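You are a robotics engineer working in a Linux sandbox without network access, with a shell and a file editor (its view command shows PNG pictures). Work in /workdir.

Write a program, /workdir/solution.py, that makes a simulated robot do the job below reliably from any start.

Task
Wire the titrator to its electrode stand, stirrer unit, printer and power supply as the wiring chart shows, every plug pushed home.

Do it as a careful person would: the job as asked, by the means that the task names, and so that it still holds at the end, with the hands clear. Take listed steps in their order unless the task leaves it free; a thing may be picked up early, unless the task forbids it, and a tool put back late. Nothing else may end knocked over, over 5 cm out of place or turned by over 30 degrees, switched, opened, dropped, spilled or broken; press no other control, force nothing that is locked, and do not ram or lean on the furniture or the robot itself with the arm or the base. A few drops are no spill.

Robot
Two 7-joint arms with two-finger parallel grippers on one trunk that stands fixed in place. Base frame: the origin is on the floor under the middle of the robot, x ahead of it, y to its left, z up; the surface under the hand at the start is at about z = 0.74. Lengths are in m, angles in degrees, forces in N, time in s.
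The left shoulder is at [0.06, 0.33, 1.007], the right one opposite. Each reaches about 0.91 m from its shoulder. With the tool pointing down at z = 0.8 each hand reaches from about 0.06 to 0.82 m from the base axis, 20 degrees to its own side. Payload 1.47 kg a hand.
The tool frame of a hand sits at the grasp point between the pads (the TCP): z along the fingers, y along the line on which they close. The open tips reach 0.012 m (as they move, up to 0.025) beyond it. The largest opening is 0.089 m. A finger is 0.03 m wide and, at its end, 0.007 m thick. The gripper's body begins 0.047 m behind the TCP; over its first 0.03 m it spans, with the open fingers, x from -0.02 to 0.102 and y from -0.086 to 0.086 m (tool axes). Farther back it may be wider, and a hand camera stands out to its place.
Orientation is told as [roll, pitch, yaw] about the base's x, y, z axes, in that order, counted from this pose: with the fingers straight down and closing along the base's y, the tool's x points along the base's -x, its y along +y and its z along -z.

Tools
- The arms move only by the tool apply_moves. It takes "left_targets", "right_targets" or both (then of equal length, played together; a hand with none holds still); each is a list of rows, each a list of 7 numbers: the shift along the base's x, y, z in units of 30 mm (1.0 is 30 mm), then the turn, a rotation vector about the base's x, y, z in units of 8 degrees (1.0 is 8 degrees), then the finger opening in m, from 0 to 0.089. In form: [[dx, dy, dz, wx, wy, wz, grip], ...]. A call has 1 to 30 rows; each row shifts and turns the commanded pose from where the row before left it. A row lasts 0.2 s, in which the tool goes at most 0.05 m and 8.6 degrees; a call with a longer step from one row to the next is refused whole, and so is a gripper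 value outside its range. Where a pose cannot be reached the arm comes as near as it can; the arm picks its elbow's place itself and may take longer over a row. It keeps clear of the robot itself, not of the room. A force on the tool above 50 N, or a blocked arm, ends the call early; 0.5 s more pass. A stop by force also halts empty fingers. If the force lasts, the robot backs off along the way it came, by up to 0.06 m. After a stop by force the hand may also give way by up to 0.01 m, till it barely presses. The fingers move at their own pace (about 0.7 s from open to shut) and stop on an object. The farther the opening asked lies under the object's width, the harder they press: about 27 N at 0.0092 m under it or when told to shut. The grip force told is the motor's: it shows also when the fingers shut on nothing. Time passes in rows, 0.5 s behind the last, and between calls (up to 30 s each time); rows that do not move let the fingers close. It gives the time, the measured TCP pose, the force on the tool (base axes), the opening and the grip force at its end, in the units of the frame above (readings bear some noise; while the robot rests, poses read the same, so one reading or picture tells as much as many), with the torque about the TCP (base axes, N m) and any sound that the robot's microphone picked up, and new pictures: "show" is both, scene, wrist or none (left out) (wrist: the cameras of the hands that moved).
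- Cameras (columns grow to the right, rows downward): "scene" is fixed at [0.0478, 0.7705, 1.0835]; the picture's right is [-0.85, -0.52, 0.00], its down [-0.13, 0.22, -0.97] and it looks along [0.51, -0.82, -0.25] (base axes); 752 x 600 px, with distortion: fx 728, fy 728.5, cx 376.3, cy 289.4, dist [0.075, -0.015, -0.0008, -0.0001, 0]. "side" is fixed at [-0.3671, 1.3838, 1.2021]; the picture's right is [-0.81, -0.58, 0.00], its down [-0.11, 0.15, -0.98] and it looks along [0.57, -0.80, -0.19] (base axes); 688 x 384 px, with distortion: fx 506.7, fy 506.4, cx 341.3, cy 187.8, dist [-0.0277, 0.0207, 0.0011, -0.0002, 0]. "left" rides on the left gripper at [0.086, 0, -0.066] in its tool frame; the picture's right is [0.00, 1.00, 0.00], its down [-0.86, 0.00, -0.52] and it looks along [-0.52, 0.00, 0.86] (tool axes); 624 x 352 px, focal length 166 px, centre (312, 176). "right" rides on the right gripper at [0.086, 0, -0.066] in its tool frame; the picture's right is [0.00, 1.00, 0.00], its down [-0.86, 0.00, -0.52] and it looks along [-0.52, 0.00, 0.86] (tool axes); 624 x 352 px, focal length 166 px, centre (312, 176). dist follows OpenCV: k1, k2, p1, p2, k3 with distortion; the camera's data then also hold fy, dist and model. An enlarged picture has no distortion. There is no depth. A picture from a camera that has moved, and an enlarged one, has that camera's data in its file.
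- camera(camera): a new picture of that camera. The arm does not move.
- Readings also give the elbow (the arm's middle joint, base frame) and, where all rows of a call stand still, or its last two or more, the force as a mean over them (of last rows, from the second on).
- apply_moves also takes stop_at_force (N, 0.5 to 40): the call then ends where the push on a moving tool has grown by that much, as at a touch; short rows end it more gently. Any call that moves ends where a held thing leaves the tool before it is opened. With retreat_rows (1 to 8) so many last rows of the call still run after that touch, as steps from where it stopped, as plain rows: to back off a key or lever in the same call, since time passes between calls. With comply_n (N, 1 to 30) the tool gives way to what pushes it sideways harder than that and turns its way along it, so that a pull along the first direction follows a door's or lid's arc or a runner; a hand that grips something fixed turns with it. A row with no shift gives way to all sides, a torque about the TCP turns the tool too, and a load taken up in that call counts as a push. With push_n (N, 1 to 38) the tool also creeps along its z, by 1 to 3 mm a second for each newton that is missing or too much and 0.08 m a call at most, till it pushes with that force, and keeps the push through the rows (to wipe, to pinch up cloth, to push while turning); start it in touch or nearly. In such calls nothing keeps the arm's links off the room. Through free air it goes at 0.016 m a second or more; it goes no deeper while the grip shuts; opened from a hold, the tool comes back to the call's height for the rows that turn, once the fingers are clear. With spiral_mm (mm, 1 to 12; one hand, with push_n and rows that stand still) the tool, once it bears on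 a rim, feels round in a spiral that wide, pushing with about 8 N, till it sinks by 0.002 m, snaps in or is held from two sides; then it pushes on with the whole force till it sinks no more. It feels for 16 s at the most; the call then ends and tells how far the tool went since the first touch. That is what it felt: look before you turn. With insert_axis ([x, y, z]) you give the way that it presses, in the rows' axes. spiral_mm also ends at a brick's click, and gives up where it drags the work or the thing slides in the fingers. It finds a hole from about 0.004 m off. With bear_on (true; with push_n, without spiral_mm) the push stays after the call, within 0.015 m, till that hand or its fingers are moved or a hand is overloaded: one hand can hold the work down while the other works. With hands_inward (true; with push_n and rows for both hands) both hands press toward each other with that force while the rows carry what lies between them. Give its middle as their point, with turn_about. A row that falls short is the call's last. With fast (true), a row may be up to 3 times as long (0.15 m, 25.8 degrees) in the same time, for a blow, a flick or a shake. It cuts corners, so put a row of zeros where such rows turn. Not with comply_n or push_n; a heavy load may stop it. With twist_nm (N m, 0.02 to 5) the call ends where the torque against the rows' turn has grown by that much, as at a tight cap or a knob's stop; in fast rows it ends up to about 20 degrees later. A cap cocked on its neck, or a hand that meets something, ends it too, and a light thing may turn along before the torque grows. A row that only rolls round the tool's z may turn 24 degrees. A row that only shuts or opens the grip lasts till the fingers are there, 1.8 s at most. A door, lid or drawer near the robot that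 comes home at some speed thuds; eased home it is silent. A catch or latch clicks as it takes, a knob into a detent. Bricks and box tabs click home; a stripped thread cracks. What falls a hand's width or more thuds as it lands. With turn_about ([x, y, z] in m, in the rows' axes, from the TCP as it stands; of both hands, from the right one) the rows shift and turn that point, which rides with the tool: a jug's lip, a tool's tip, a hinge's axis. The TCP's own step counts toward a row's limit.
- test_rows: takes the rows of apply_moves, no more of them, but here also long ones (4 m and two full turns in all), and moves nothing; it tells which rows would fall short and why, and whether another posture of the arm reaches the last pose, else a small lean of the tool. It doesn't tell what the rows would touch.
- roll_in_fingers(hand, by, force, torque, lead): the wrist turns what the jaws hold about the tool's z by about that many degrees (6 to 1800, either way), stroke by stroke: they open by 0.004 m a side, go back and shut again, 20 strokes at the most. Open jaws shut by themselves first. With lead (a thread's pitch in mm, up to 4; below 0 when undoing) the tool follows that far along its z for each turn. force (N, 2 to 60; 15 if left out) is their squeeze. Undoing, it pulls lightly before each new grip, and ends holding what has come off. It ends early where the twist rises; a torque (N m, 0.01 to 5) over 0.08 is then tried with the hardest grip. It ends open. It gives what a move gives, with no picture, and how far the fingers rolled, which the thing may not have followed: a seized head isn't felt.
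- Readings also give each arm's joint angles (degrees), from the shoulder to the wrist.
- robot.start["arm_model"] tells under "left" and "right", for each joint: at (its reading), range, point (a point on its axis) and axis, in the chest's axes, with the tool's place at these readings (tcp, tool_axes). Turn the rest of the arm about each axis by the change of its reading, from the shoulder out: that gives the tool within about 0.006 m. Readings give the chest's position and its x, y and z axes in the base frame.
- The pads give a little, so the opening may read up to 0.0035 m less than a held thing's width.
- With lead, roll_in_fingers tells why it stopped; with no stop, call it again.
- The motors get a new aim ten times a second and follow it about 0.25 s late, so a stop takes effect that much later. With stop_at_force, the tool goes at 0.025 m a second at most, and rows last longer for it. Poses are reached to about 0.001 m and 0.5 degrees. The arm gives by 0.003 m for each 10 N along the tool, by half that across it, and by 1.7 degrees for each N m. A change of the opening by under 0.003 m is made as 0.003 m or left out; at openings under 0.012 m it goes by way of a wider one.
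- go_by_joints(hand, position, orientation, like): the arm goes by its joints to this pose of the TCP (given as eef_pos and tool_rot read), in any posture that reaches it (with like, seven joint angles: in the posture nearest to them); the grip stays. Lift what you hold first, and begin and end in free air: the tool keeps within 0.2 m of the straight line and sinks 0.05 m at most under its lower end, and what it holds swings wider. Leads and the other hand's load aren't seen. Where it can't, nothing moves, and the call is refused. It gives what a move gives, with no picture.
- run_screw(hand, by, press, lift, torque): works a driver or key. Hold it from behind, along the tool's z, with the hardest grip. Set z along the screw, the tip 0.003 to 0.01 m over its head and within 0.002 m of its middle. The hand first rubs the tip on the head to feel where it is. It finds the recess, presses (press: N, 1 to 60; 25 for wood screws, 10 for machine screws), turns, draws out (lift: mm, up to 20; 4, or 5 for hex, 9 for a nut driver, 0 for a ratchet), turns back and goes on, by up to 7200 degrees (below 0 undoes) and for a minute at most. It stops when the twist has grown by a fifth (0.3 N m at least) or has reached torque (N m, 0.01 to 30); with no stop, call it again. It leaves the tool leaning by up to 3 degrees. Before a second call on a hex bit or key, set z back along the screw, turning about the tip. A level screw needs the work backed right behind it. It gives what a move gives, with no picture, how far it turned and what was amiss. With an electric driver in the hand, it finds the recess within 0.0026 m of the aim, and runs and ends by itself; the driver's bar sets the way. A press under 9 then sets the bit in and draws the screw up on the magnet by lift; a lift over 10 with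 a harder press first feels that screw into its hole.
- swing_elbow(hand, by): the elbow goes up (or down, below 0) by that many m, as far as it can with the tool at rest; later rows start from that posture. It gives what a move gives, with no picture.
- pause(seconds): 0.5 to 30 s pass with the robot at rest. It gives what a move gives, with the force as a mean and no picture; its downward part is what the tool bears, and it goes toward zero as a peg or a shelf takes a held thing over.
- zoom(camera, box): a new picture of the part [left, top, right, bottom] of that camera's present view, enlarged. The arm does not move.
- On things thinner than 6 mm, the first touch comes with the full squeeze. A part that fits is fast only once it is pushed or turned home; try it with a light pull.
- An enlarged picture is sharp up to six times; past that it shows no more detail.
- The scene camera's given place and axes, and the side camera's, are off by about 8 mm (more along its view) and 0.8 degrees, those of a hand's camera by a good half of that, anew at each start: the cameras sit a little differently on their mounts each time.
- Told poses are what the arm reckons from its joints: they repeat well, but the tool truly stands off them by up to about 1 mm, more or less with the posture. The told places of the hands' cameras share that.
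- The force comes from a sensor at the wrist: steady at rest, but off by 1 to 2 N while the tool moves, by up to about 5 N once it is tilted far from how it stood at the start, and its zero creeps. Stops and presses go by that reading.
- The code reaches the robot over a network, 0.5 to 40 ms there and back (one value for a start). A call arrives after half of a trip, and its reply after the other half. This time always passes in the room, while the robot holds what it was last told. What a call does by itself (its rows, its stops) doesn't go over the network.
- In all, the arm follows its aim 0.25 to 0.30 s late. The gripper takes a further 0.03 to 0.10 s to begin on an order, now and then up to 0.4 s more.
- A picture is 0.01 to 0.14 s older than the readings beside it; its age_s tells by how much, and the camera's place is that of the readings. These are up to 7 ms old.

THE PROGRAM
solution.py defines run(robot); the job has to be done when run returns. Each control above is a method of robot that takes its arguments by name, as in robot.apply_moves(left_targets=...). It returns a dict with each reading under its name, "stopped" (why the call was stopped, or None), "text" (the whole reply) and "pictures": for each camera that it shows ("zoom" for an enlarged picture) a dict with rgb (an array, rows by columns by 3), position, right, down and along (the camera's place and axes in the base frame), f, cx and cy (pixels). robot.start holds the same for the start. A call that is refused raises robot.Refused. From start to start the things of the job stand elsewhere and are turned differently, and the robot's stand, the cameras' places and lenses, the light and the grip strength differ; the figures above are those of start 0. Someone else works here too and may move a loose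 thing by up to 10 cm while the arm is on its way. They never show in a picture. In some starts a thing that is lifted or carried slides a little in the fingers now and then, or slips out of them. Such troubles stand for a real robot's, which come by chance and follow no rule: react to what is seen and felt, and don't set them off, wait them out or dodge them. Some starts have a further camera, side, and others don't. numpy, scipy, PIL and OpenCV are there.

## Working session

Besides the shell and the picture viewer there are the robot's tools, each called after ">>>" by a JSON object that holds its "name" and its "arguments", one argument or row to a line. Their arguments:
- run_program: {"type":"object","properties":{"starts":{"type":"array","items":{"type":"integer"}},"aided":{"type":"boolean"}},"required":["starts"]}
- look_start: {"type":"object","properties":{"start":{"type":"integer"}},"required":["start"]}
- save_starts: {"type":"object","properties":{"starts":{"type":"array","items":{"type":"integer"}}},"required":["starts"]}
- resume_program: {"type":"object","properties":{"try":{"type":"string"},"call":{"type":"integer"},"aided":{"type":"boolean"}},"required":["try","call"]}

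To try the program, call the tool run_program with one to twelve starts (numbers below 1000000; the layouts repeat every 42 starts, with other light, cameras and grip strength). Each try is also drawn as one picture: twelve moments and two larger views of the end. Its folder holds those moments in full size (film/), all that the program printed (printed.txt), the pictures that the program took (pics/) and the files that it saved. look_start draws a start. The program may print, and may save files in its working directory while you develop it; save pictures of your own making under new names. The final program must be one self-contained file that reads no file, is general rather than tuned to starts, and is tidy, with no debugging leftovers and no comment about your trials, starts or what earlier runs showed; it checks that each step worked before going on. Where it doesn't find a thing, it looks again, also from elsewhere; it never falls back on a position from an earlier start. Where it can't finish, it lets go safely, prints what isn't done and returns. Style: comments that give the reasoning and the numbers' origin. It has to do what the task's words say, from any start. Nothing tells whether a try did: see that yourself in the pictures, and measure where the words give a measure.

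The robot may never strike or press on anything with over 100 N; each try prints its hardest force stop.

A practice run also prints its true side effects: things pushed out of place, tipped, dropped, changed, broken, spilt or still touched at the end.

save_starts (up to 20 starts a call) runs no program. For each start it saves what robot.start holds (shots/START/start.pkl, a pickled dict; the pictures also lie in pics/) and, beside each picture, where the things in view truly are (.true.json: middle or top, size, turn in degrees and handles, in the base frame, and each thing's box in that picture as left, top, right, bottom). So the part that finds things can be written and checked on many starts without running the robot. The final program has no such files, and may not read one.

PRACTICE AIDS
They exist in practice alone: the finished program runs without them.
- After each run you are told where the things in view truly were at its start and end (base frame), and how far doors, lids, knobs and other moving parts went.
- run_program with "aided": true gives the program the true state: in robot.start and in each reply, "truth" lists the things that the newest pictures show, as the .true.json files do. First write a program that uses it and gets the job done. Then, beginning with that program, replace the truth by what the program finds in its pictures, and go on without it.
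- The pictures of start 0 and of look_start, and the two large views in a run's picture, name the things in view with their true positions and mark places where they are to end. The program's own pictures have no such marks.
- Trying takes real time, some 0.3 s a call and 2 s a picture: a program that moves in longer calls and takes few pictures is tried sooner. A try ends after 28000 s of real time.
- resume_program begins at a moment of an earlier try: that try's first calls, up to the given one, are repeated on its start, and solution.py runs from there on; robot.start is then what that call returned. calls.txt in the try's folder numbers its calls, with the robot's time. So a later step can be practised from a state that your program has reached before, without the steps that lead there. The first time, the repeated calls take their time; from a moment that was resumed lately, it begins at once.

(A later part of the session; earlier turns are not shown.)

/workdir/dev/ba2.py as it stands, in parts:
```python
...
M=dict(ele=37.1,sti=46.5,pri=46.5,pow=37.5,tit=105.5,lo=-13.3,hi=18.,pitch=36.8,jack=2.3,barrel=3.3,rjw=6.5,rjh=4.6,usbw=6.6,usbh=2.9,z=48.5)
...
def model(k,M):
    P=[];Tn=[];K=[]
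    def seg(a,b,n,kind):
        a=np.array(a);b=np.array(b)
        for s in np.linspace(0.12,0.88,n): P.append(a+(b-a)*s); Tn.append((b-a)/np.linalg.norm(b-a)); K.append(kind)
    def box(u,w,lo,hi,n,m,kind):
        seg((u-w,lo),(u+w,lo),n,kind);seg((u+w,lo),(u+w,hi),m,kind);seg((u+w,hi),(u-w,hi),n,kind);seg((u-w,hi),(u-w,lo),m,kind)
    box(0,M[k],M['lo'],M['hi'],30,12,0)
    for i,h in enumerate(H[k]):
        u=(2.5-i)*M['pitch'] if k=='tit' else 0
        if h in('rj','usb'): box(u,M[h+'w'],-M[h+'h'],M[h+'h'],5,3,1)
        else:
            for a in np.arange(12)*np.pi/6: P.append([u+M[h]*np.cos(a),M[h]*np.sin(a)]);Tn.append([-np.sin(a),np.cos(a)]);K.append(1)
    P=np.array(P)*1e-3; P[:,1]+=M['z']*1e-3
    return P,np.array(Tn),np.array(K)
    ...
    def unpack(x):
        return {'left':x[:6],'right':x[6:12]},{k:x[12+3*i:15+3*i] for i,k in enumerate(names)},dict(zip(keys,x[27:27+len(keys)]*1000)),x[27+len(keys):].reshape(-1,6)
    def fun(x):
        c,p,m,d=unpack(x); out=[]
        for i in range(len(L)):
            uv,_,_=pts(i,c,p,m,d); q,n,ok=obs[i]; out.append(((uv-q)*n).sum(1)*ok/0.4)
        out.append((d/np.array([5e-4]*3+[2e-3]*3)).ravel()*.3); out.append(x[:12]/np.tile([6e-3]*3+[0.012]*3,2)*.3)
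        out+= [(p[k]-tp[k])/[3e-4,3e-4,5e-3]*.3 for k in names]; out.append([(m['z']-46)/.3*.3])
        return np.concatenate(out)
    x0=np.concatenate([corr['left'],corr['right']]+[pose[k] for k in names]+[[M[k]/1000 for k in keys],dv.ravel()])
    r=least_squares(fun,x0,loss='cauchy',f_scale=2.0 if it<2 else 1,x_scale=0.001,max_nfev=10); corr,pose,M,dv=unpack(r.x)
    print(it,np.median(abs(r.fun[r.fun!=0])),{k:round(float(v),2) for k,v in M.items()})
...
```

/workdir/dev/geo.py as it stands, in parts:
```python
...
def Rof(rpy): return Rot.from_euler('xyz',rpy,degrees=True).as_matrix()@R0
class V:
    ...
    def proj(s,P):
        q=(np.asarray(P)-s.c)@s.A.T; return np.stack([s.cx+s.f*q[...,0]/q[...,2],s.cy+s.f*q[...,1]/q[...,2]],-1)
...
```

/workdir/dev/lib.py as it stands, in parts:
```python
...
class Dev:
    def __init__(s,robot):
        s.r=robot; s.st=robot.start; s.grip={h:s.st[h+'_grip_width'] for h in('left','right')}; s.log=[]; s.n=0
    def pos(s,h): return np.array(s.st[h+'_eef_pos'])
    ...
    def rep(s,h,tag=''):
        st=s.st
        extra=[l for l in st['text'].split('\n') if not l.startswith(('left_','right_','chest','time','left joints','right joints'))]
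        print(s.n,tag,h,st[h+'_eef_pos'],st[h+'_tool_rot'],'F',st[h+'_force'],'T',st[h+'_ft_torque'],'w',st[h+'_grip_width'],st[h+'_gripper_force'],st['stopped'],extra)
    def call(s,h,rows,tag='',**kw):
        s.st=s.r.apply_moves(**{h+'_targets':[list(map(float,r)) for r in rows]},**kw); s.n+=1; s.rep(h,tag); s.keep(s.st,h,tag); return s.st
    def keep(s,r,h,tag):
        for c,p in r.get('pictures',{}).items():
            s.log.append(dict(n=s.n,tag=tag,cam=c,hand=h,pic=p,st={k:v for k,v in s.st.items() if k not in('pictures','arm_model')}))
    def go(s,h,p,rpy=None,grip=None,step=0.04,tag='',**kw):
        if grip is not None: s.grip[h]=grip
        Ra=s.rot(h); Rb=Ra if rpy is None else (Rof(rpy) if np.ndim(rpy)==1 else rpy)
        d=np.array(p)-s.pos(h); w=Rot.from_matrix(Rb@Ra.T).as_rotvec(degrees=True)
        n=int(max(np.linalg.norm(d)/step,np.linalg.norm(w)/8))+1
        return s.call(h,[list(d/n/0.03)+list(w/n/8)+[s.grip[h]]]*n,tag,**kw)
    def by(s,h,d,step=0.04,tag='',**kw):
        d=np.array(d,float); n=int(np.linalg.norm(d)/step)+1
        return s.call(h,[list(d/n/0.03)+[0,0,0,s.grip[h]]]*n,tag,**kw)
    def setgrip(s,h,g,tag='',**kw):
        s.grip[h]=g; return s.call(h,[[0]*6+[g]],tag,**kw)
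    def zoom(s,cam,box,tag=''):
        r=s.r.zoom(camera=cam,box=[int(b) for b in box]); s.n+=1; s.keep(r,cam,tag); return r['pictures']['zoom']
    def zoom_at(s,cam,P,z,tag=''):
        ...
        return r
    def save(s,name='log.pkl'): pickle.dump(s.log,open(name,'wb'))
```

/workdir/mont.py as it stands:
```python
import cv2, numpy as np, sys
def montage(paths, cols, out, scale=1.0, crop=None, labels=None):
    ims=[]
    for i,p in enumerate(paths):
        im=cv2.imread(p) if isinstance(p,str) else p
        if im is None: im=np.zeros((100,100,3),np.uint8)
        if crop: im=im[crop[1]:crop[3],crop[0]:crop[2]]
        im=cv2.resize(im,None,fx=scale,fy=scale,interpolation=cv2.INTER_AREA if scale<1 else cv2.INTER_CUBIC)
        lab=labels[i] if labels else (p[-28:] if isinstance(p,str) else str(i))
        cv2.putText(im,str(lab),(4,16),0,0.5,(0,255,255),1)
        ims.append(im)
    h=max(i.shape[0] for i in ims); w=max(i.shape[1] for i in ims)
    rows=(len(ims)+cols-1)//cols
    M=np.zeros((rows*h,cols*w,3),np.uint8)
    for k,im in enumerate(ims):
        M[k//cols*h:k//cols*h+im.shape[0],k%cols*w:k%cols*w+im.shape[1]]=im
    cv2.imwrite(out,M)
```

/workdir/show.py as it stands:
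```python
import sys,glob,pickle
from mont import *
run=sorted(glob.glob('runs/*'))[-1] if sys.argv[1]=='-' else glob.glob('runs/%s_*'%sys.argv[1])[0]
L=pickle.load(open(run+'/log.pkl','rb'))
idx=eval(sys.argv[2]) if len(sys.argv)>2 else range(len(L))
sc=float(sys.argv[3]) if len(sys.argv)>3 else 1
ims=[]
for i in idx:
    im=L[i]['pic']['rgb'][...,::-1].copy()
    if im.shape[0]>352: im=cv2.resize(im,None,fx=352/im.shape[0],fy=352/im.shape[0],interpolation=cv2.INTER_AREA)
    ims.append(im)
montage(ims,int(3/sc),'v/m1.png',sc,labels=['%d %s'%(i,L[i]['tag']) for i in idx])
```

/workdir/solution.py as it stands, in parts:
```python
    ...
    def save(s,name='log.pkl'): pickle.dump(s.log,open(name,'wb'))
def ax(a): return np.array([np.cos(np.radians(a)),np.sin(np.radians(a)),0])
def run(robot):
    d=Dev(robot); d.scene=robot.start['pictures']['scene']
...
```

```bash
cd /workdir; python3 - <<'EOF'
s=open('dev/ba2.py').read()
s=s.replace("z=48.5)","z=48.5,tlo=-13.3,thi=18.,tz=0.)").replace("box(0,M[k],M['lo'],M['hi'],30,12,0)","box(0,M[k],M['tlo' if k=='tit' else 'lo'],M['thi' if k=='tit' else 'hi'],30,12,0)")
s=s.replace("P[:,1]+=M['z']*1e-3","P[:,1]+=(M['z']+M['tz']*(k=='tit'))*1e-3")
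s=s.replace("    r=least_squares(fun,x0,loss='cauchy',f_scale=2.0 if it<2 else 1,x_scale=0.001,max_nfev=10); corr,pose,M,dv=unpack(r.x)",
"""    x=x0; f0=fun(x); J=np.stack([(fun(x+1e-6*e)-f0)/1e-6 for e in np.eye(len(x))],1); nobs=sum(len(o[2]) for o in obs)
    for j in range(12):
        f0=fun(x); w=np.ones(len(f0)); w[:nobs]=1/np.sqrt(1+(f0[:nobs]/(max(8/(j+1),1) if it<2 else 1))**2); x=x-np.linalg.lstsq(J*w[:,None],f0*w,rcond=None)[0]
    class r: pass
    r.fun=fun(x); corr,pose,M,dv=unpack(x)""")
open('dev/ba2.py','w').write(s)
EOF
time python3 dev/ba2.py
```

```text
0 0.13815442338545203 {'ele': 37.89, 'sti': 47.1, 'pri': 46.65, 'pow': 37.88, 'tit': 105.75, 'lo': -13.85, 'hi': 18.19, 'pitch': 36.93, 'jack': 2.04, 'barrel': 3.01, 'rjw': 6.43, 'rjh': 4.5, 'usbw': 6.56, 'usbh': 2.77, 'z': 45.8, 'tlo': -12.88, 'thi': 20.01, 'tz': 0.81}
1 0.13310572783345426 {'ele': 37.7, 'sti': 46.84, 'pri': 46.43, 'pow': 37.72, 'tit': 105.28, 'lo': -13.87, 'hi': 17.99, 'pitch': 36.76, 'jack': 2.09, 'barrel': 3.15, 'rjw': 6.38, 'rjh': 4.42, 'usbw': 6.5, 'usbh': 2.76, 'z': 45.9, 'tlo': -12.82, 'thi': 19.89, 'tz': 0.68}
2 0.1365212308733465 {'ele': 37.66, 'sti': 46.8, 'pri': 46.38, 'pow': 37.69, 'tit': 105.24, 'lo': -13.86, 'hi': 17.98, 'pitch': 36.75, 'jack': 2.09, 'barrel': 3.15, 'rjw': 6.37, 'rjh': 4.41, 'usbw': 6.5, 'usbh': 2.76, 'z': 45.91, 'tlo': -12.82, 'thi': 19.89, 'tz': 0.6}
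3 0.135947608045697 {'ele': 37.67, 'sti': 46.81, 'pri': 46.4, 'pow': 37.69, 'tit': 105.27, 'lo': -13.86, 'hi': 17.98, 'pitch': 36.76, 'jack': 2.1, 'barrel': 3.16, 'rjw': 6.37, 'rjh': 4.41, 'usbw': 6.5, 'usbh': 2.76, 'z': 45.91, 'tlo': -12.82, 'thi': 19.9, 'tz': 0.6}
4 0.13510528586359394 {'ele': 37.68, 'sti': 46.83, 'pri': 46.41, 'pow': 37.7, 'tit': 105.29, 'lo': -13.87, 'hi': 17.98, 'pitch': 36.76, 'jack': 2.1, 'barrel': 3.16, 'rjw': 6.37, 'rjh': 4.42, 'usbw': 6.5, 'usbh': 2.76, 'z': 45.91, 'tlo': -12.83, 'thi': 19.91, 'tz': 0.6}
left [ 0.3605 -2.2445 -3.8114] [-0.1579  0.2772 -0.6422]
right [ 0.7663  4.0277 10.2588] [ 0.6682 -0.1775 -0.0915]
ele [0.0001 0.0001] 0.12572224836230805
sti [ 0.0005 -0.    ] -4.101351350949808
tit [-0.0005 -0.0004] -0.758900490021277
pri [-0.0005 -0.    ] -5.823588666832194
pow [0.0005 0.0003] -11.419433509709313
ele left 96 [-0.   -0.27 -0.29] [ 0.02 -0.06  0.01]
ele left 96 [-0.34 -0.81 -0.19] [ 0.06 -0.05 -0.04]
ele left 96 [ 0.07  0.5  -0.35] [ 0.04  0.02 -0.19]
ele left 96 [-0.25  0.64  0.08] [-0.08  0.08  0.07]
sti left 100 [-0.46 -0.4  -1.13] [ 0.03 -0.07  0.14]
sti left 100 [-0.77 -0.35 -0.5 ] [ 0.03 -0.13  0.01]
sti left 100 [ 0.97  0.33 -0.73] [-0.    0.13 -0.28]
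sti left 100 [ 0.33 -0.16  0.15] [-0.16 -0.05  0.02]
tit left 110 [-0.16 -0.15  0.46] [0.04 0.02 0.07]
tit left 152 [0.2 0.1 0.7] [-0.03  0.01  0.09]
tit left 133 [-0.15  0.28  0.97] [ 0.14 -0.04 -0.16]
tit left 135 [0.57 0.27 0.81] [-0.09  0.15  0.25]
pow right 96 [-0.32 -0.09 -0.86] [ 0.06 -0.08  0.05]
pow right 96 [-1.24 -0.25 -0.63] [0.05 0.03 0.03]
pow right 96 [ 0.85 -0.62 -0.05] [ 0.27  0.07 -0.1 ]
pow right 96 [-0.25  0.01 -0.4 ] [-0.03  0.03  0.01]
pri right 100 [ 1.11 -0.13 -0.41] [0.15 0.01 0.14]
pri right 100 [-0.23 -0.6   0.51] [-0.    0.    0.01]
pri right 100 [-0.64  0.25  1.57] [-0.03  0.24 -0.04]
pri right 100 [-0.08 -0.03  1.24] [-0.01 -0.05  0.06]
tit right 101 [-0.06  0.32  0.24] [ 0.06 -0.04  0.01]
tit right 138 [-0.08  0.43 -0.02] [-0.17 -0.02 -0.04]
tit right 126 [-0.21  0.63 -0.98] [-0.15 -0.13 -0.15]
tit right 134 [ 1.15  0.09 -0.12] [-0.17 -0.06  0.03]
real	0m5.018s
user	0m7.499s
sys	0m0.196s
```

```bash
cd /workdir
python3 - <<'EOF'
s=open('dev/lib.py').read()
s=s.replace("extra=[l for l in st['text'].split('\\n') if not l.startswith(('left_','right_','chest','time','left joints','right joints'))]",
"extra=[l for l in st['text'].split('\\n') if not l.startswith(('left_','right_','chest','time','left joints','right joints','stopped'))]\n        if s.quiet and not extra and not st['stopped']: return")
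s=s.replace("st['stopped'],extra)","(st['stopped'] or '')[:90],extra)").replace("s.log=[]; s.n=0","s.log=[]; s.n=0; s.quiet=False; s.truth={}; s.note(s.st)")
s=s.replace("    def keep(s,r,h,tag):\n","""    def note(s,r):
        for t in r.get('truth') or []:
            if 'plug' in t['name']:
                l=[o for o in s.truth.get(t['name'],[]) if np.linalg.norm(np.array(o['centre'])-t['centre'])>0.015]; s.truth[t['name']]=(l+[t])[-2:]
            else: s.truth[t['name']]=t
    def keep(s,r,h,tag):
        s.note(r)
""").replace("pic=p,","pic=p,truth=r.get('truth'),")
s=s.replace("pickle.dump(s.log,open(name,'wb'))","pickle.dump(s.log,open(name,'wb')); pickle.dump(s.truth,open('truth.pkl','wb'))")
s+="def ax(a): return np.array([np.cos(np.radians(a)),np.sin(np.radians(a)),0])\n"
open('dev/lib.py','w').write(s)
EOF
cat > dev/e3.py <<'EOF'
def run(robot):
    d=Dev(robot); d.scene=robot.start['pictures']['scene']; d.quiet=True
    for h,sg,units,cols in (('left',1,('stirrer unit','titrator'),('yellow','red')),('right',-1,('printer','titrator'),('blue','black'))):
        o='right' if h=='left' else 'left'
        d.go(o,[0.36,-sg*0.45,1.05],[0,0,0])
        d.go(h,[0.38,sg*0.17,0.92],[0,-35,0],show='wrist',tag='A')
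        d.zoom(h,[156,70,468,246],'A2')
        d.zoom(h,[312,70,624,246] if sg>0 else [0,70,312,246],'A2')
        xm=np.mean([t['centre'][0] for k,v in d.truth.items() if 'plug' in k for t in v])
        d.go(h,[xm+0.02,sg*0.2,0.93],[0,0,0],show='wrist',tag='B')
        d.go(h,[xm-0.08,sg*0.2,0.80],[0,0,0])
        d.zoom(h,[187,180,437,321],'fing')
        d.setgrip(h,0.03)
        d.zoom(h,[208,180,416,297],'fing')
        for c in cols:
            t=d.truth[c+' plug'][0]; a=t['yaw']+90; p=np.array(t['centre'])
            d.go(h,p-0.005*ax(a)+[0,0,0.05],[0,0,a])
            d.zoom_at(h,p,4,c)
        d.grip[h]=0.089
        for u in units:
            if u not in d.truth: print('no',u); continue
            t=d.truth[u]; P=np.array(t['centre'])-0.07*ax(t['yaw']+90); P[2]=0.786
            for off,rpy in (([-0.07,0,0.04],[0,0,0]),([-0.05,0.04*sg,0.03],[0,-30,-30*sg])):
                d.go(h,P+off,rpy)
                d.zoom_at(h,P,3.2 if u!='titrator' else 1.8,u[:3])
        d.by(h,[-0.08,0,0.12])
    d.save()
EOF
cat dev/lib.py dev/e3.py > solution.py
```

```text
(no output)
```

>>> {"name": "run_program", "arguments": {
  "starts": [0,9,14,22,10,43],
  "aided": true
}}

```text
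start 0: the program ran to its end; ended at 50 s after 44 calls; force stops 0; side effects: none; picture: runs/007_start0/film.png
truly, at the start (base frame, m): red lead middle [0.427, 0.01, 0.744]; red plug middle [0.532, 0.068, 0.747], turned -74.0 degrees; red plug middle [0.535, 0.003, 0.747], turned -76.0 degrees; yellow lead middle [0.477, 0.409, 0.742]; yellow plug middle [0.584, 0.378, 0.746], turned -121.0 degrees; yellow plug middle [0.556, 0.33, 0.746], turned -121.0 degrees; blue lead middle [0.457, -0.266, 0.742]; blue plug middle [0.563, -0.236, 0.746], turned -89.0 degrees; blue plug middle [0.564, -0.292, 0.746], turned -89.0 degrees; black lead middle [0.509, 0.022, 0.742]; black plug middle [0.616, -0.005, 0.746], turned -120.0 degrees; black plug middle [0.586, -0.056, 0.746], turned -114.0 degrees; printer middle [0.727, -0.208, 0.787], turned -96.0 degrees; power supply middle [0.697, -0.349, 0.779], turned -101.0 degrees
truly, at the end (base frame, m): red lead middle [0.427, 0.01, 0.744]; red plug middle [0.532, 0.068, 0.747], turned -74.0 degrees; red plug middle [0.535, 0.003, 0.747], turned -76.0 degrees; yellow lead middle [0.477, 0.409, 0.742]; yellow plug middle [0.584, 0.378, 0.746], turned -121.0 degrees; yellow plug middle [0.556, 0.33, 0.746], turned -121.0 degrees; blue lead middle [0.457, -0.266, 0.742]; blue plug middle [0.563, -0.236, 0.746], turned -89.0 degrees; blue plug middle [0.564, -0.292, 0.746], turned -89.0 degrees; black lead middle [0.509, 0.022, 0.742]; black plug middle [0.616, -0.005, 0.746], turned -120.0 degrees; black plug middle [0.586, -0.056, 0.746], turned -114.0 degrees; titrator middle [0.735, -0.006, 0.821], turned -91.0 degrees; printer middle [0.727, -0.208, 0.787], turned -96.0 degrees; stirrer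 unit middle [0.727, 0.2, 0.779], turned -94.0 degrees; power supply middle [0.697, -0.349, 0.779], turned -101.0 degrees

start 9: the program ran to its end; ended at 49 s after 44 calls; force stops 0; side effects: none; picture: runs/007_start9/film.png
truly, at the start (base frame, m): red lead middle [0.34, 0.138, 0.743]; red plug middle [0.436, 0.194, 0.747], turned -76.0 degrees; red plug middle [0.454, 0.141, 0.746], turned -75.0 degrees; yellow lead middle [0.366, 0.276, 0.742]; yellow plug middle [0.444, 0.355, 0.746], turned -59.0 degrees; yellow plug middle [0.474, 0.308, 0.746], turned -62.0 degrees; blue lead middle [0.373, -0.127, 0.742]; blue plug middle [0.476, -0.163, 0.746], turned -123.0 degrees; blue plug middle [0.446, -0.209, 0.746], turned -123.0 degrees; black lead middle [0.368, -0.082, 0.744]; black plug middle [0.471, -0.032, 0.746], turned -81.0 degrees; black plug middle [0.474, -0.087, 0.747], turned -84.0 degrees; printer middle [0.638, -0.105, 0.787], turned -90.0 degrees; titrator middle [0.613, 0.099, 0.821], turned -95.0 degrees; power supply middle [0.638, -0.23, 0.779], turned -90.0 degrees
truly, at the end (base frame, m): red lead middle [0.34, 0.138, 0.743]; red plug middle [0.436, 0.194, 0.747], turned -76.0 degrees; red plug middle [0.454, 0.141, 0.746], turned -75.0 degrees; yellow lead middle [0.366, 0.276, 0.742]; yellow plug middle [0.444, 0.355, 0.746], turned -59.0 degrees; yellow plug middle [0.474, 0.308, 0.746], turned -62.0 degrees; blue lead middle [0.373, -0.127, 0.742]; blue plug middle [0.476, -0.163, 0.746], turned -123.0 degrees; blue plug middle [0.446, -0.209, 0.746], turned -123.0 degrees; black lead middle [0.368, -0.082, 0.744]; black plug middle [0.471, -0.032, 0.746], turned -81.0 degrees; black plug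 middle [0.474, -0.087, 0.747], turned -84.0 degrees; titrator middle [0.613, 0.099, 0.821], turned -95.0 degrees; printer middle [0.638, -0.105, 0.787], turned -90.0 degrees; stirrer unit middle [0.638, 0.305, 0.779], turned -90.0 degrees; electrode stand middle [0.63, 0.429, 0.85], turned -91.0 degrees

start 14: the program ran to its end; ended at 47 s after 44 calls; force stops 0; side effects: none; picture: runs/007_start14/film.png
truly, at the start (base frame, m): red lead middle [0.475, 0.037, 0.742]; red plug middle [0.587, 0.032, 0.746], turned -107.0 degrees; red plug middle [0.571, -0.021, 0.746], turned -107.0 degrees; yellow lead middle [0.473, 0.298, 0.742]; yellow plug middle [0.582, 0.273, 0.746], turned -117.0 degrees; yellow plug middle [0.556, 0.224, 0.746], turned -118.0 degrees; blue lead middle [0.44, -0.204, 0.742]; blue plug middle [0.55, -0.202, 0.746], turned -103.0 degrees; blue plug middle [0.537, -0.256, 0.746], turned -103.0 degrees; black lead middle [0.483, -0.154, 0.744]; black plug middle [0.588, -0.084, 0.746], turned -66.0 degrees; black plug middle [0.611, -0.135, 0.746], turned -66.0 degrees; stirrer unit middle [0.715, 0.199, 0.779], turned -92.0 degrees; printer middle [0.738, -0.205, 0.787], turned -90.0 degrees; power supply middle [0.713, -0.324, 0.779], turned -86.0 degrees; electrode stand middle [0.738, 0.33, 0.85], turned -90.0 degrees
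truly, at the end (base frame, m): red lead middle [0.475, 0.037, 0.742]; red plug middle [0.587, 0.032, 0.746], turned -107.0 degrees; red plug middle [0.571, -0.021, 0.746], turned -107.0 degrees; yellow lead middle [0.473, 0.298, 0.742]; yellow plug middle [0.582, 0.273, 0.746], turned -117.0 degrees; yellow plug middle [0.556, 0.224, 0.746], turned -118.0 degrees; blue lead middle [0.44, -0.204, 0.742]; blue plug middle [0.55, -0.202, 0.746], turned -103.0 degrees; blue plug middle [0.537, -0.256, 0.746], turned -103.0 degrees; black lead middle [0.483, -0.154, 0.744]; black plug middle [0.588, -0.084, 0.746], turned -66.0 degrees; black plug middle [0.611, -0.135, 0.746], turned -66.0 degrees; titrator middle [0.738, 0.0, 0.821], turned -90.0 degrees; printer middle [0.738, -0.205, 0.787], turned -90.0 degrees; stirrer unit middle [0.715, 0.199, 0.779], turned -92.0 degrees; power supply middle [0.713, -0.324, 0.779], turned -86.0 degrees

start 22: the program ran to its end; ended at 44 s after 44 calls; force stops 0; side effects: none; picture: runs/007_start22/film.png
truly, at the start (base frame, m): red lead middle [0.286, 0.064, 0.744]; red plug middle [0.387, 0.017, 0.747], turned -129.0 degrees; red plug middle [0.354, -0.025, 0.746], turned -129.0 degrees; yellow lead middle [0.334, 0.148, 0.743]; yellow plug middle [0.43, 0.201, 0.746], turned -73.0 degrees; yellow plug middle [0.448, 0.148, 0.746], turned -73.0 degrees; blue lead middle [0.232, -0.352, 0.738]; blue plug middle [0.323, -0.29, 0.746], turned -71.0 degrees; blue plug middle [0.341, -0.343, 0.746], turned -71.0 degrees; black lead middle [0.313, -0.043, 0.742]; black plug middle [0.422, -0.041, 0.746], turned -103.0 degrees; black plug middle [0.41, -0.096, 0.746], turned -102.0 degrees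; stirrer unit middle [0.573, 0.15, 0.779], turned -88.0 degrees; electrode stand middle [0.559, 0.278, 0.85], turned -96.0 degrees; titrator middle [0.585, -0.047, 0.821], turned -88.0 degrees; printer middle [0.563, -0.251, 0.787], turned -97.0 degrees
truly, at the end (base frame, m): red lead middle [0.286, 0.064, 0.744]; red plug middle [0.387, 0.017, 0.747], turned -129.0 degrees; red plug middle [0.354, -0.025, 0.746], turned -129.0 degrees; yellow lead middle [0.334, 0.148, 0.743]; yellow plug middle [0.43, 0.201, 0.746], turned -73.0 degrees; yellow plug middle [0.448, 0.148, 0.746], turned -73.0 degrees; blue lead middle [0.232, -0.352, 0.738]; blue plug middle [0.323, -0.29, 0.746], turned -71.0 degrees; blue plug middle [0.341, -0.343, 0.746], turned -71.0 degrees; black lead middle [0.313, -0.043, 0.742]; black plug middle [0.422, -0.041, 0.746], turned -103.0 degrees; black plug middle [0.41, -0.096, 0.746], turned -102.0 degrees; titrator middle [0.585, -0.047, 0.821], turned -88.0 degrees; printer middle [0.563, -0.251, 0.787], turned -97.0 degrees; stirrer unit middle [0.573, 0.15, 0.779], turned -88.0 degrees; electrode stand middle [0.559, 0.278, 0.85], turned -96.0 degrees

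start 10: the program ran to its end; ended at 41 s after 44 calls; force stops 0; side effects: none; picture: runs/007_start10/film.png
truly, at the start (base frame, m): red lead middle [0.341, 0.195, 0.743]; red plug middle [0.454, 0.208, 0.746], turned -96.0 degrees; red plug middle [0.445, 0.154, 0.746], turned -98.0 degrees; yellow lead middle [0.283, 0.324, 0.743]; yellow plug middle [0.398, 0.359, 0.746], turned -88.0 degrees; yellow plug middle [0.382, 0.297, 0.747], turned -85.0 degrees; blue lead middle [0.276, -0.174, 0.742]; blue plug middle [0.38, -0.141, 0.746], turned -88.0 degrees; blue plug middle [0.383, -0.197, 0.746], turned -88.0 degrees; black lead middle [0.324, -0.007, 0.742]; black plug middle [0.433, 0.007, 0.746], turned -98.0 degrees; black plug middle [0.426, -0.049, 0.746], turned -98.0 degrees; printer middle [0.539, -0.154, 0.787], turned -89.0 degrees; stirrer unit middle [0.578, 0.257, 0.779], turned -88.0 degrees; titrator middle [0.57, 0.055, 0.821], turned -87.0 degrees; electrode stand middle [0.568, 0.394, 0.85], turned -77.0 degrees
truly, at the end (base frame, m): red lead middle [0.341, 0.195, 0.743]; red plug middle [0.454, 0.208, 0.746], turned -96.0 degrees; red plug middle [0.445, 0.154, 0.746], turned -98.0 degrees; yellow lead middle [0.283, 0.324, 0.743]; yellow plug middle [0.398, 0.359, 0.746], turned -88.0 degrees; yellow plug middle [0.382, 0.297, 0.747], turned -85.0 degrees; blue lead middle [0.276, -0.174, 0.742]; blue plug middle [0.38, -0.141, 0.746], turned -88.0 degrees; blue plug middle [0.383, -0.197, 0.746], turned -88.0 degrees; black lead middle [0.324, -0.007, 0.742]; black plug middle [0.433, 0.007, 0.746], turned -98.0 degrees; black plug middle [0.426, -0.049, 0.746], turned -98.0 degrees; titrator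 middle [0.57, 0.055, 0.821], turned -87.0 degrees; printer middle [0.539, -0.154, 0.787], turned -89.0 degrees; electrode stand middle [0.568, 0.394, 0.85], turned -77.0 degrees; stirrer unit middle [0.578, 0.257, 0.779], turned -88.0 degrees

start 43: the program ran to its end; ended at 45 s after 44 calls; force stops 0; side effects: none; picture: runs/007_start43/film.png
truly, at the start (base frame, m): red lead middle [0.4, 0.107, 0.744]; red plug middle [0.512, 0.107, 0.746], turned -102.0 degrees; red plug middle [0.501, 0.057, 0.747], turned -106.0 degrees; yellow lead middle [0.416, 0.334, 0.742]; yellow plug middle [0.51, 0.395, 0.746], turned -72.0 degrees; yellow plug middle [0.527, 0.342, 0.746], turned -72.0 degrees; blue lead middle [0.437, -0.113, 0.743]; blue plug middle [0.546, -0.14, 0.746], turned -125.0 degrees; blue plug middle [0.514, -0.186, 0.746], turned -125.0 degrees; black lead middle [0.388, -0.01, 0.742]; black plug middle [0.496, -0.029, 0.746], turned -114.0 degrees; black plug middle [0.473, -0.08, 0.746], turned -114.0 degrees; printer middle [0.672, -0.163, 0.787], turned -92.0 degrees; titrator middle [0.645, 0.045, 0.821], turned -91.0 degrees; power supply middle [0.65, -0.308, 0.779], turned -107.0 degrees; stirrer unit middle [0.68, 0.243, 0.779], turned -85.0 degrees
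truly, at the end (base frame, m): red lead middle [0.4, 0.107, 0.744]; red plug middle [0.512, 0.107, 0.746], turned -102.0 degrees; red plug middle [0.501, 0.057, 0.747], turned -106.0 degrees; yellow lead middle [0.416, 0.334, 0.742]; yellow plug middle [0.51, 0.395, 0.746], turned -72.0 degrees; yellow plug middle [0.527, 0.342, 0.746], turned -72.0 degrees; blue lead middle [0.437, -0.113, 0.743]; blue plug middle [0.546, -0.14, 0.746], turned -125.0 degrees; blue plug middle [0.514, -0.186, 0.746], turned -125.0 degrees; black lead middle [0.388, -0.01, 0.742]; black plug middle [0.496, -0.029, 0.746], turned -114.0 degrees; black plug middle [0.473, -0.08, 0.746], turned -114.0 degrees; titrator middle [0.645, 0.045, 0.821], turned -91.0 degrees; printer middle [0.672, -0.163, 0.787], turned -92.0 degrees; stirrer unit middle [0.68, 0.243, 0.779], turned -85.0 degrees; power supply middle [0.65, -0.308, 0.779], turned -107.0 degrees
```

```bash
cd /workdir; ls runs; python3 show.py 008 "range(24)" 0.75
```

```text
004_start0
005_start0
006_start0
007_start0
007_start10
007_start14
007_start22
007_start43
007_start9Traceback (most recent call last):
  File "/workdir/show.py", line 3, in <module>
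    run=sorted(glob.glob('runs/*'))[-1] if sys.argv[1]=='-' else glob.glob('runs/%s_*'%sys.argv[1])[0]
                                                                 ~~~~~~~~~~~~~~~~~~~~~~~~~~~~~~~~~~^^^
IndexError: list index out of range
```

View /workdir/v/m1.png

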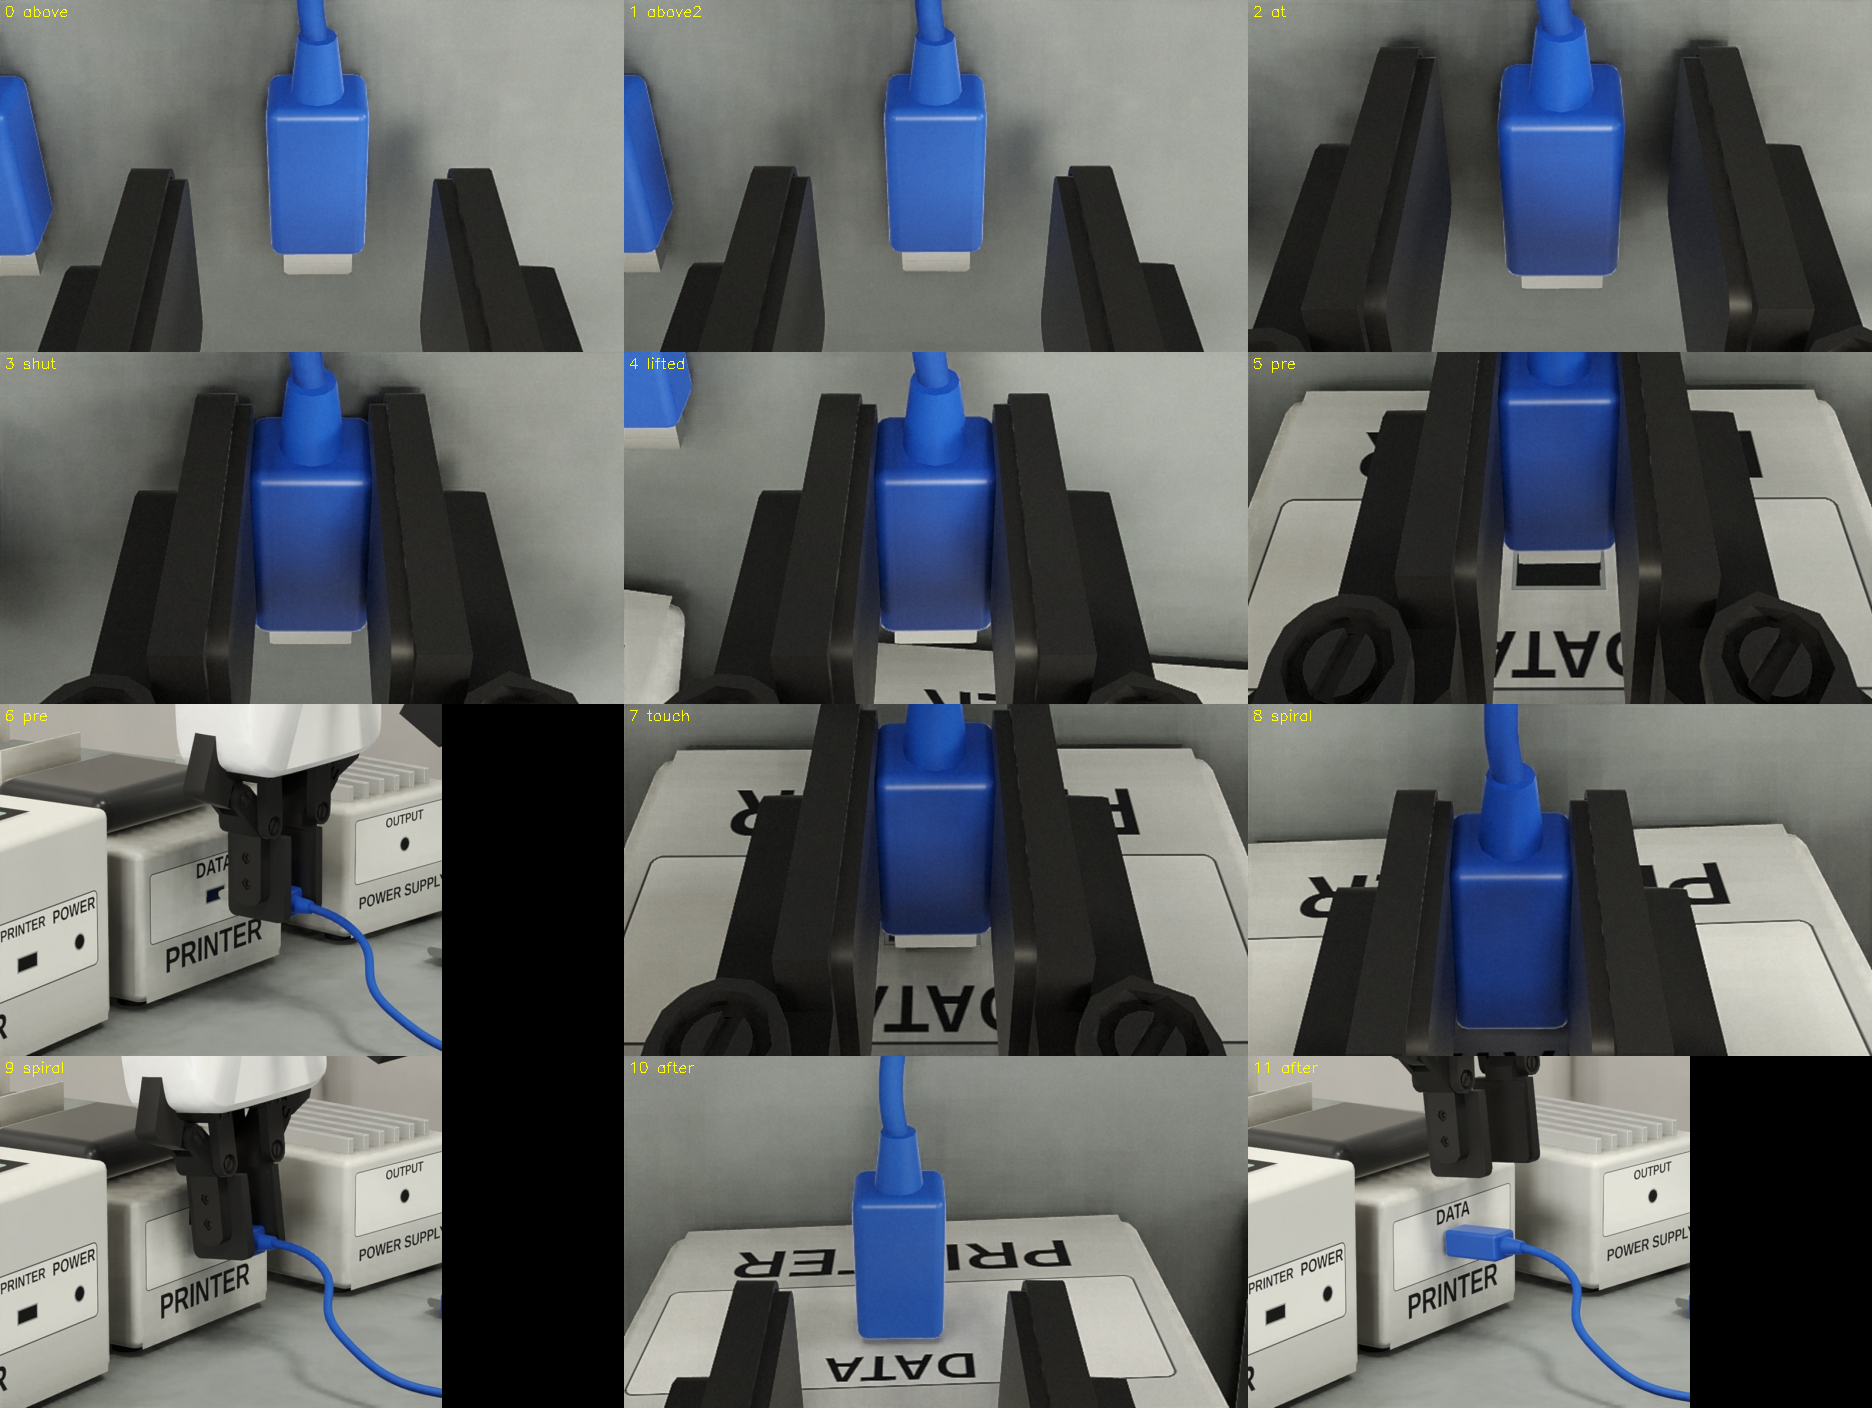

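```bash
cd /workdir; rm v/m1.png; sed -i "s#glob.glob('runs/%s_\*'%sys.argv\[1\])\[0\]#'runs/'+sys.argv[1]#" show.py; python3 show.py 007_start9 "[0,1,2,3,4,5,6,7,12,13,15,16,17,18,19,22]" 0.75
```

```text
(no output)
```

View /workdir/v/m1.png

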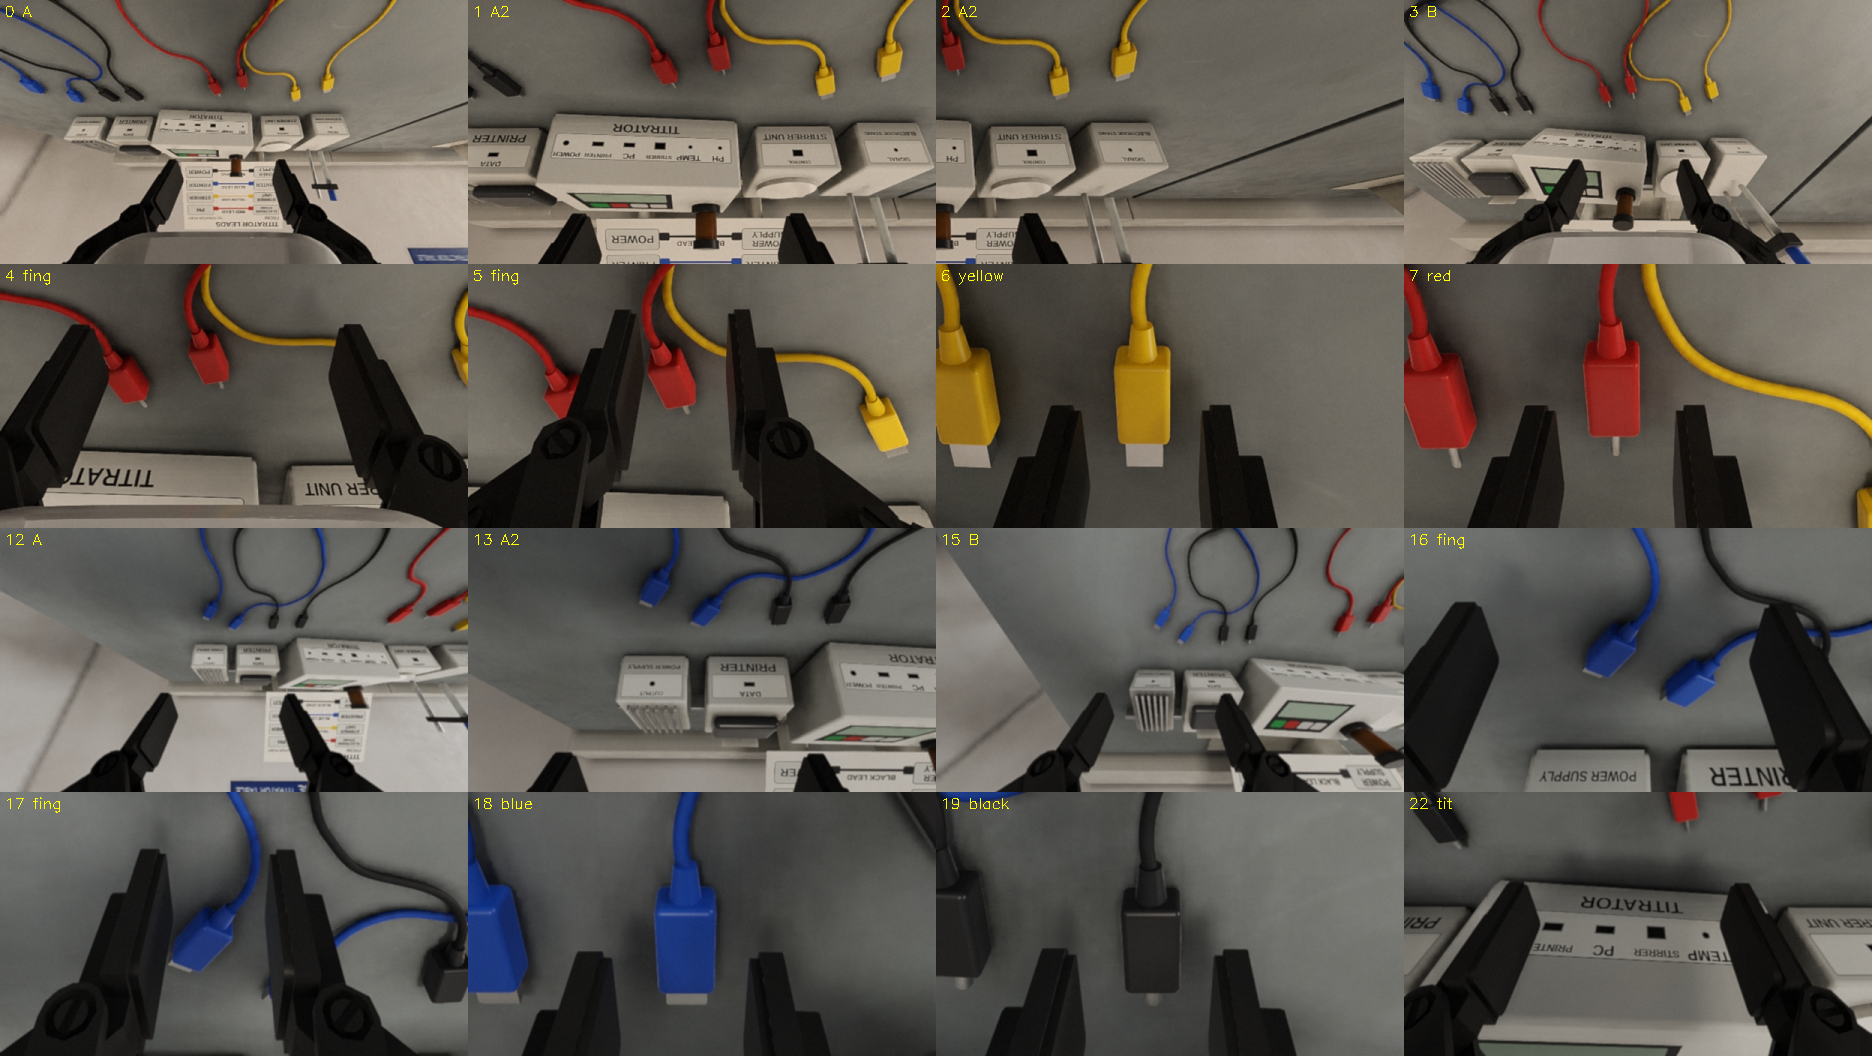

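```bash
cd /workdir; cat >> dev/geo.py <<'EOF'
def toolview(l,corr=None):
    """view expressed in the tool frame"""
    h=l['hand']; p=dict(l['pic']); R=Rof(l['st'][h+'_tool_rot']); t=np.array(l['st'][h+'_eef_pos'])
    p['position']=R.T@(p['position']-t)
    for k in('right','down','along'): p[k]=R.T@p[k]
    return V(p,corr)
EOF
cat > dev/f1.py <<'EOF'
import sys; sys.path.insert(0,'dev'); sys.path.insert(0,'.')
from geo import *
import glob
for r in sorted(glob.glob('runs/007*'))[:3]:
    for l in pickle.load(open(r+'/log.pkl','rb')):
        if l['tag']=='fing': v=toolview(l); print(v.c*1000,v.A.ravel(),l['st'][l['hand']+'_grip_width'])
corr,pose,M,dv=pickle.load(open('dev/cal1.pkl','rb'))
L=[l for l in pickle.load(open('runs/007_start0/log.pkl','rb')) if l['tag']=='fing']
ims=[]
for l in L[2:]:
    v=toolview(l,corr[l['hand']]); w=l['st'][l['hand']+'_grip_width']/2*1000; zt=12.1 if w>30 else 24.9
    S=3; im=cv2.resize((255*(v.rgb/255.)**0.55).astype(np.uint8)[...,::-1],None,fx=S,fy=S,interpolation=cv2.INTER_CUBIC)
    for sg in(-1,1):
        for (y0,y1) in((w,w+7),):
            C=np.array([[x,sg*y,z] for x in(-15,15) for y in(y0,y1) for z in(zt-40,zt)])*1e-3; uv=(v.proj(C)+.5)*S-.5
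            for i in range(8):
                for b in(1,2,4):
                    if i<i^b: cv2.line(im,tuple(uv[i].round().astype(int).tolist()),tuple(uv[i^b].round().astype(int).tolist()),(0,255,0),1)
    ims.append(im[100:,:900] if w>30 else im[100:,400:1400])
cv2.imwrite('v/m1.png',np.hstack(ims))
EOF
python3 dev/f1.py
```

```text
[ 86.1191   0.2497 -66.7498] [-0.0018  1.      0.0006 -0.8556 -0.0013 -0.5176 -0.5176 -0.0014  0.8556] 0.0888
[ 86.1196   0.3497 -66.7498] [-0.0018  1.      0.0006 -0.8556 -0.0012 -0.5177 -0.5177 -0.0014  0.8556] 0.0296
[ 86.2     -0.3018 -65.8   ] [-0.001   1.      0.002  -0.8561  0.0002 -0.5168 -0.5168 -0.0022  0.8561] 0.0888
[ 86.2993  -0.4025 -65.7   ] [-0.0009  1.      0.0015 -0.8562 -0.     -0.5167 -0.5167 -0.0018  0.8562] 0.0296
[ 87.8845  -0.2536 -66.0535] [ 0.0004  1.      0.0002 -0.8559  0.0004 -0.5172 -0.5172  0.0001  0.8559] 0.0888
[ 87.8842  -0.3536 -66.1535] [ 0.0008  1.      0.0008 -0.8562  0.0011 -0.5167 -0.5167 -0.0002  0.8562] 0.0295
[ 86.7454   0.1335 -65.5075] [ 0.0013  1.      0.     -0.8558  0.0011 -0.5173 -0.5173  0.0006  0.8558] 0.0888
[ 86.4413   0.0848 -66.0053] [-0.0004  1.      0.0001 -0.8561 -0.0003 -0.5167 -0.5167 -0.0003  0.8561] 0.0295
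[ 86.6541  -0.4518 -66.1546] [ 0.0005  1.     -0.0002 -0.8557  0.0003 -0.5175 -0.5175  0.0005  0.8557] 0.0887
[ 86.3499  -0.5026 -66.853 ] [ 0.0015  1.     -0.0006 -0.856   0.001  -0.517  -0.517   0.0013  0.856 ] 0.0296
[ 86.9717  -0.3187 -65.5035] [ 0.0019  1.     -0.0006 -0.8559  0.0014 -0.5172 -0.5172  0.0015  0.8559] 0.0887
[ 86.7875  -0.3105 -65.2511] [ 0.0014  1.     -0.0009 -0.8551  0.0007 -0.5184 -0.5184  0.0015  0.8551] 0.0296
```

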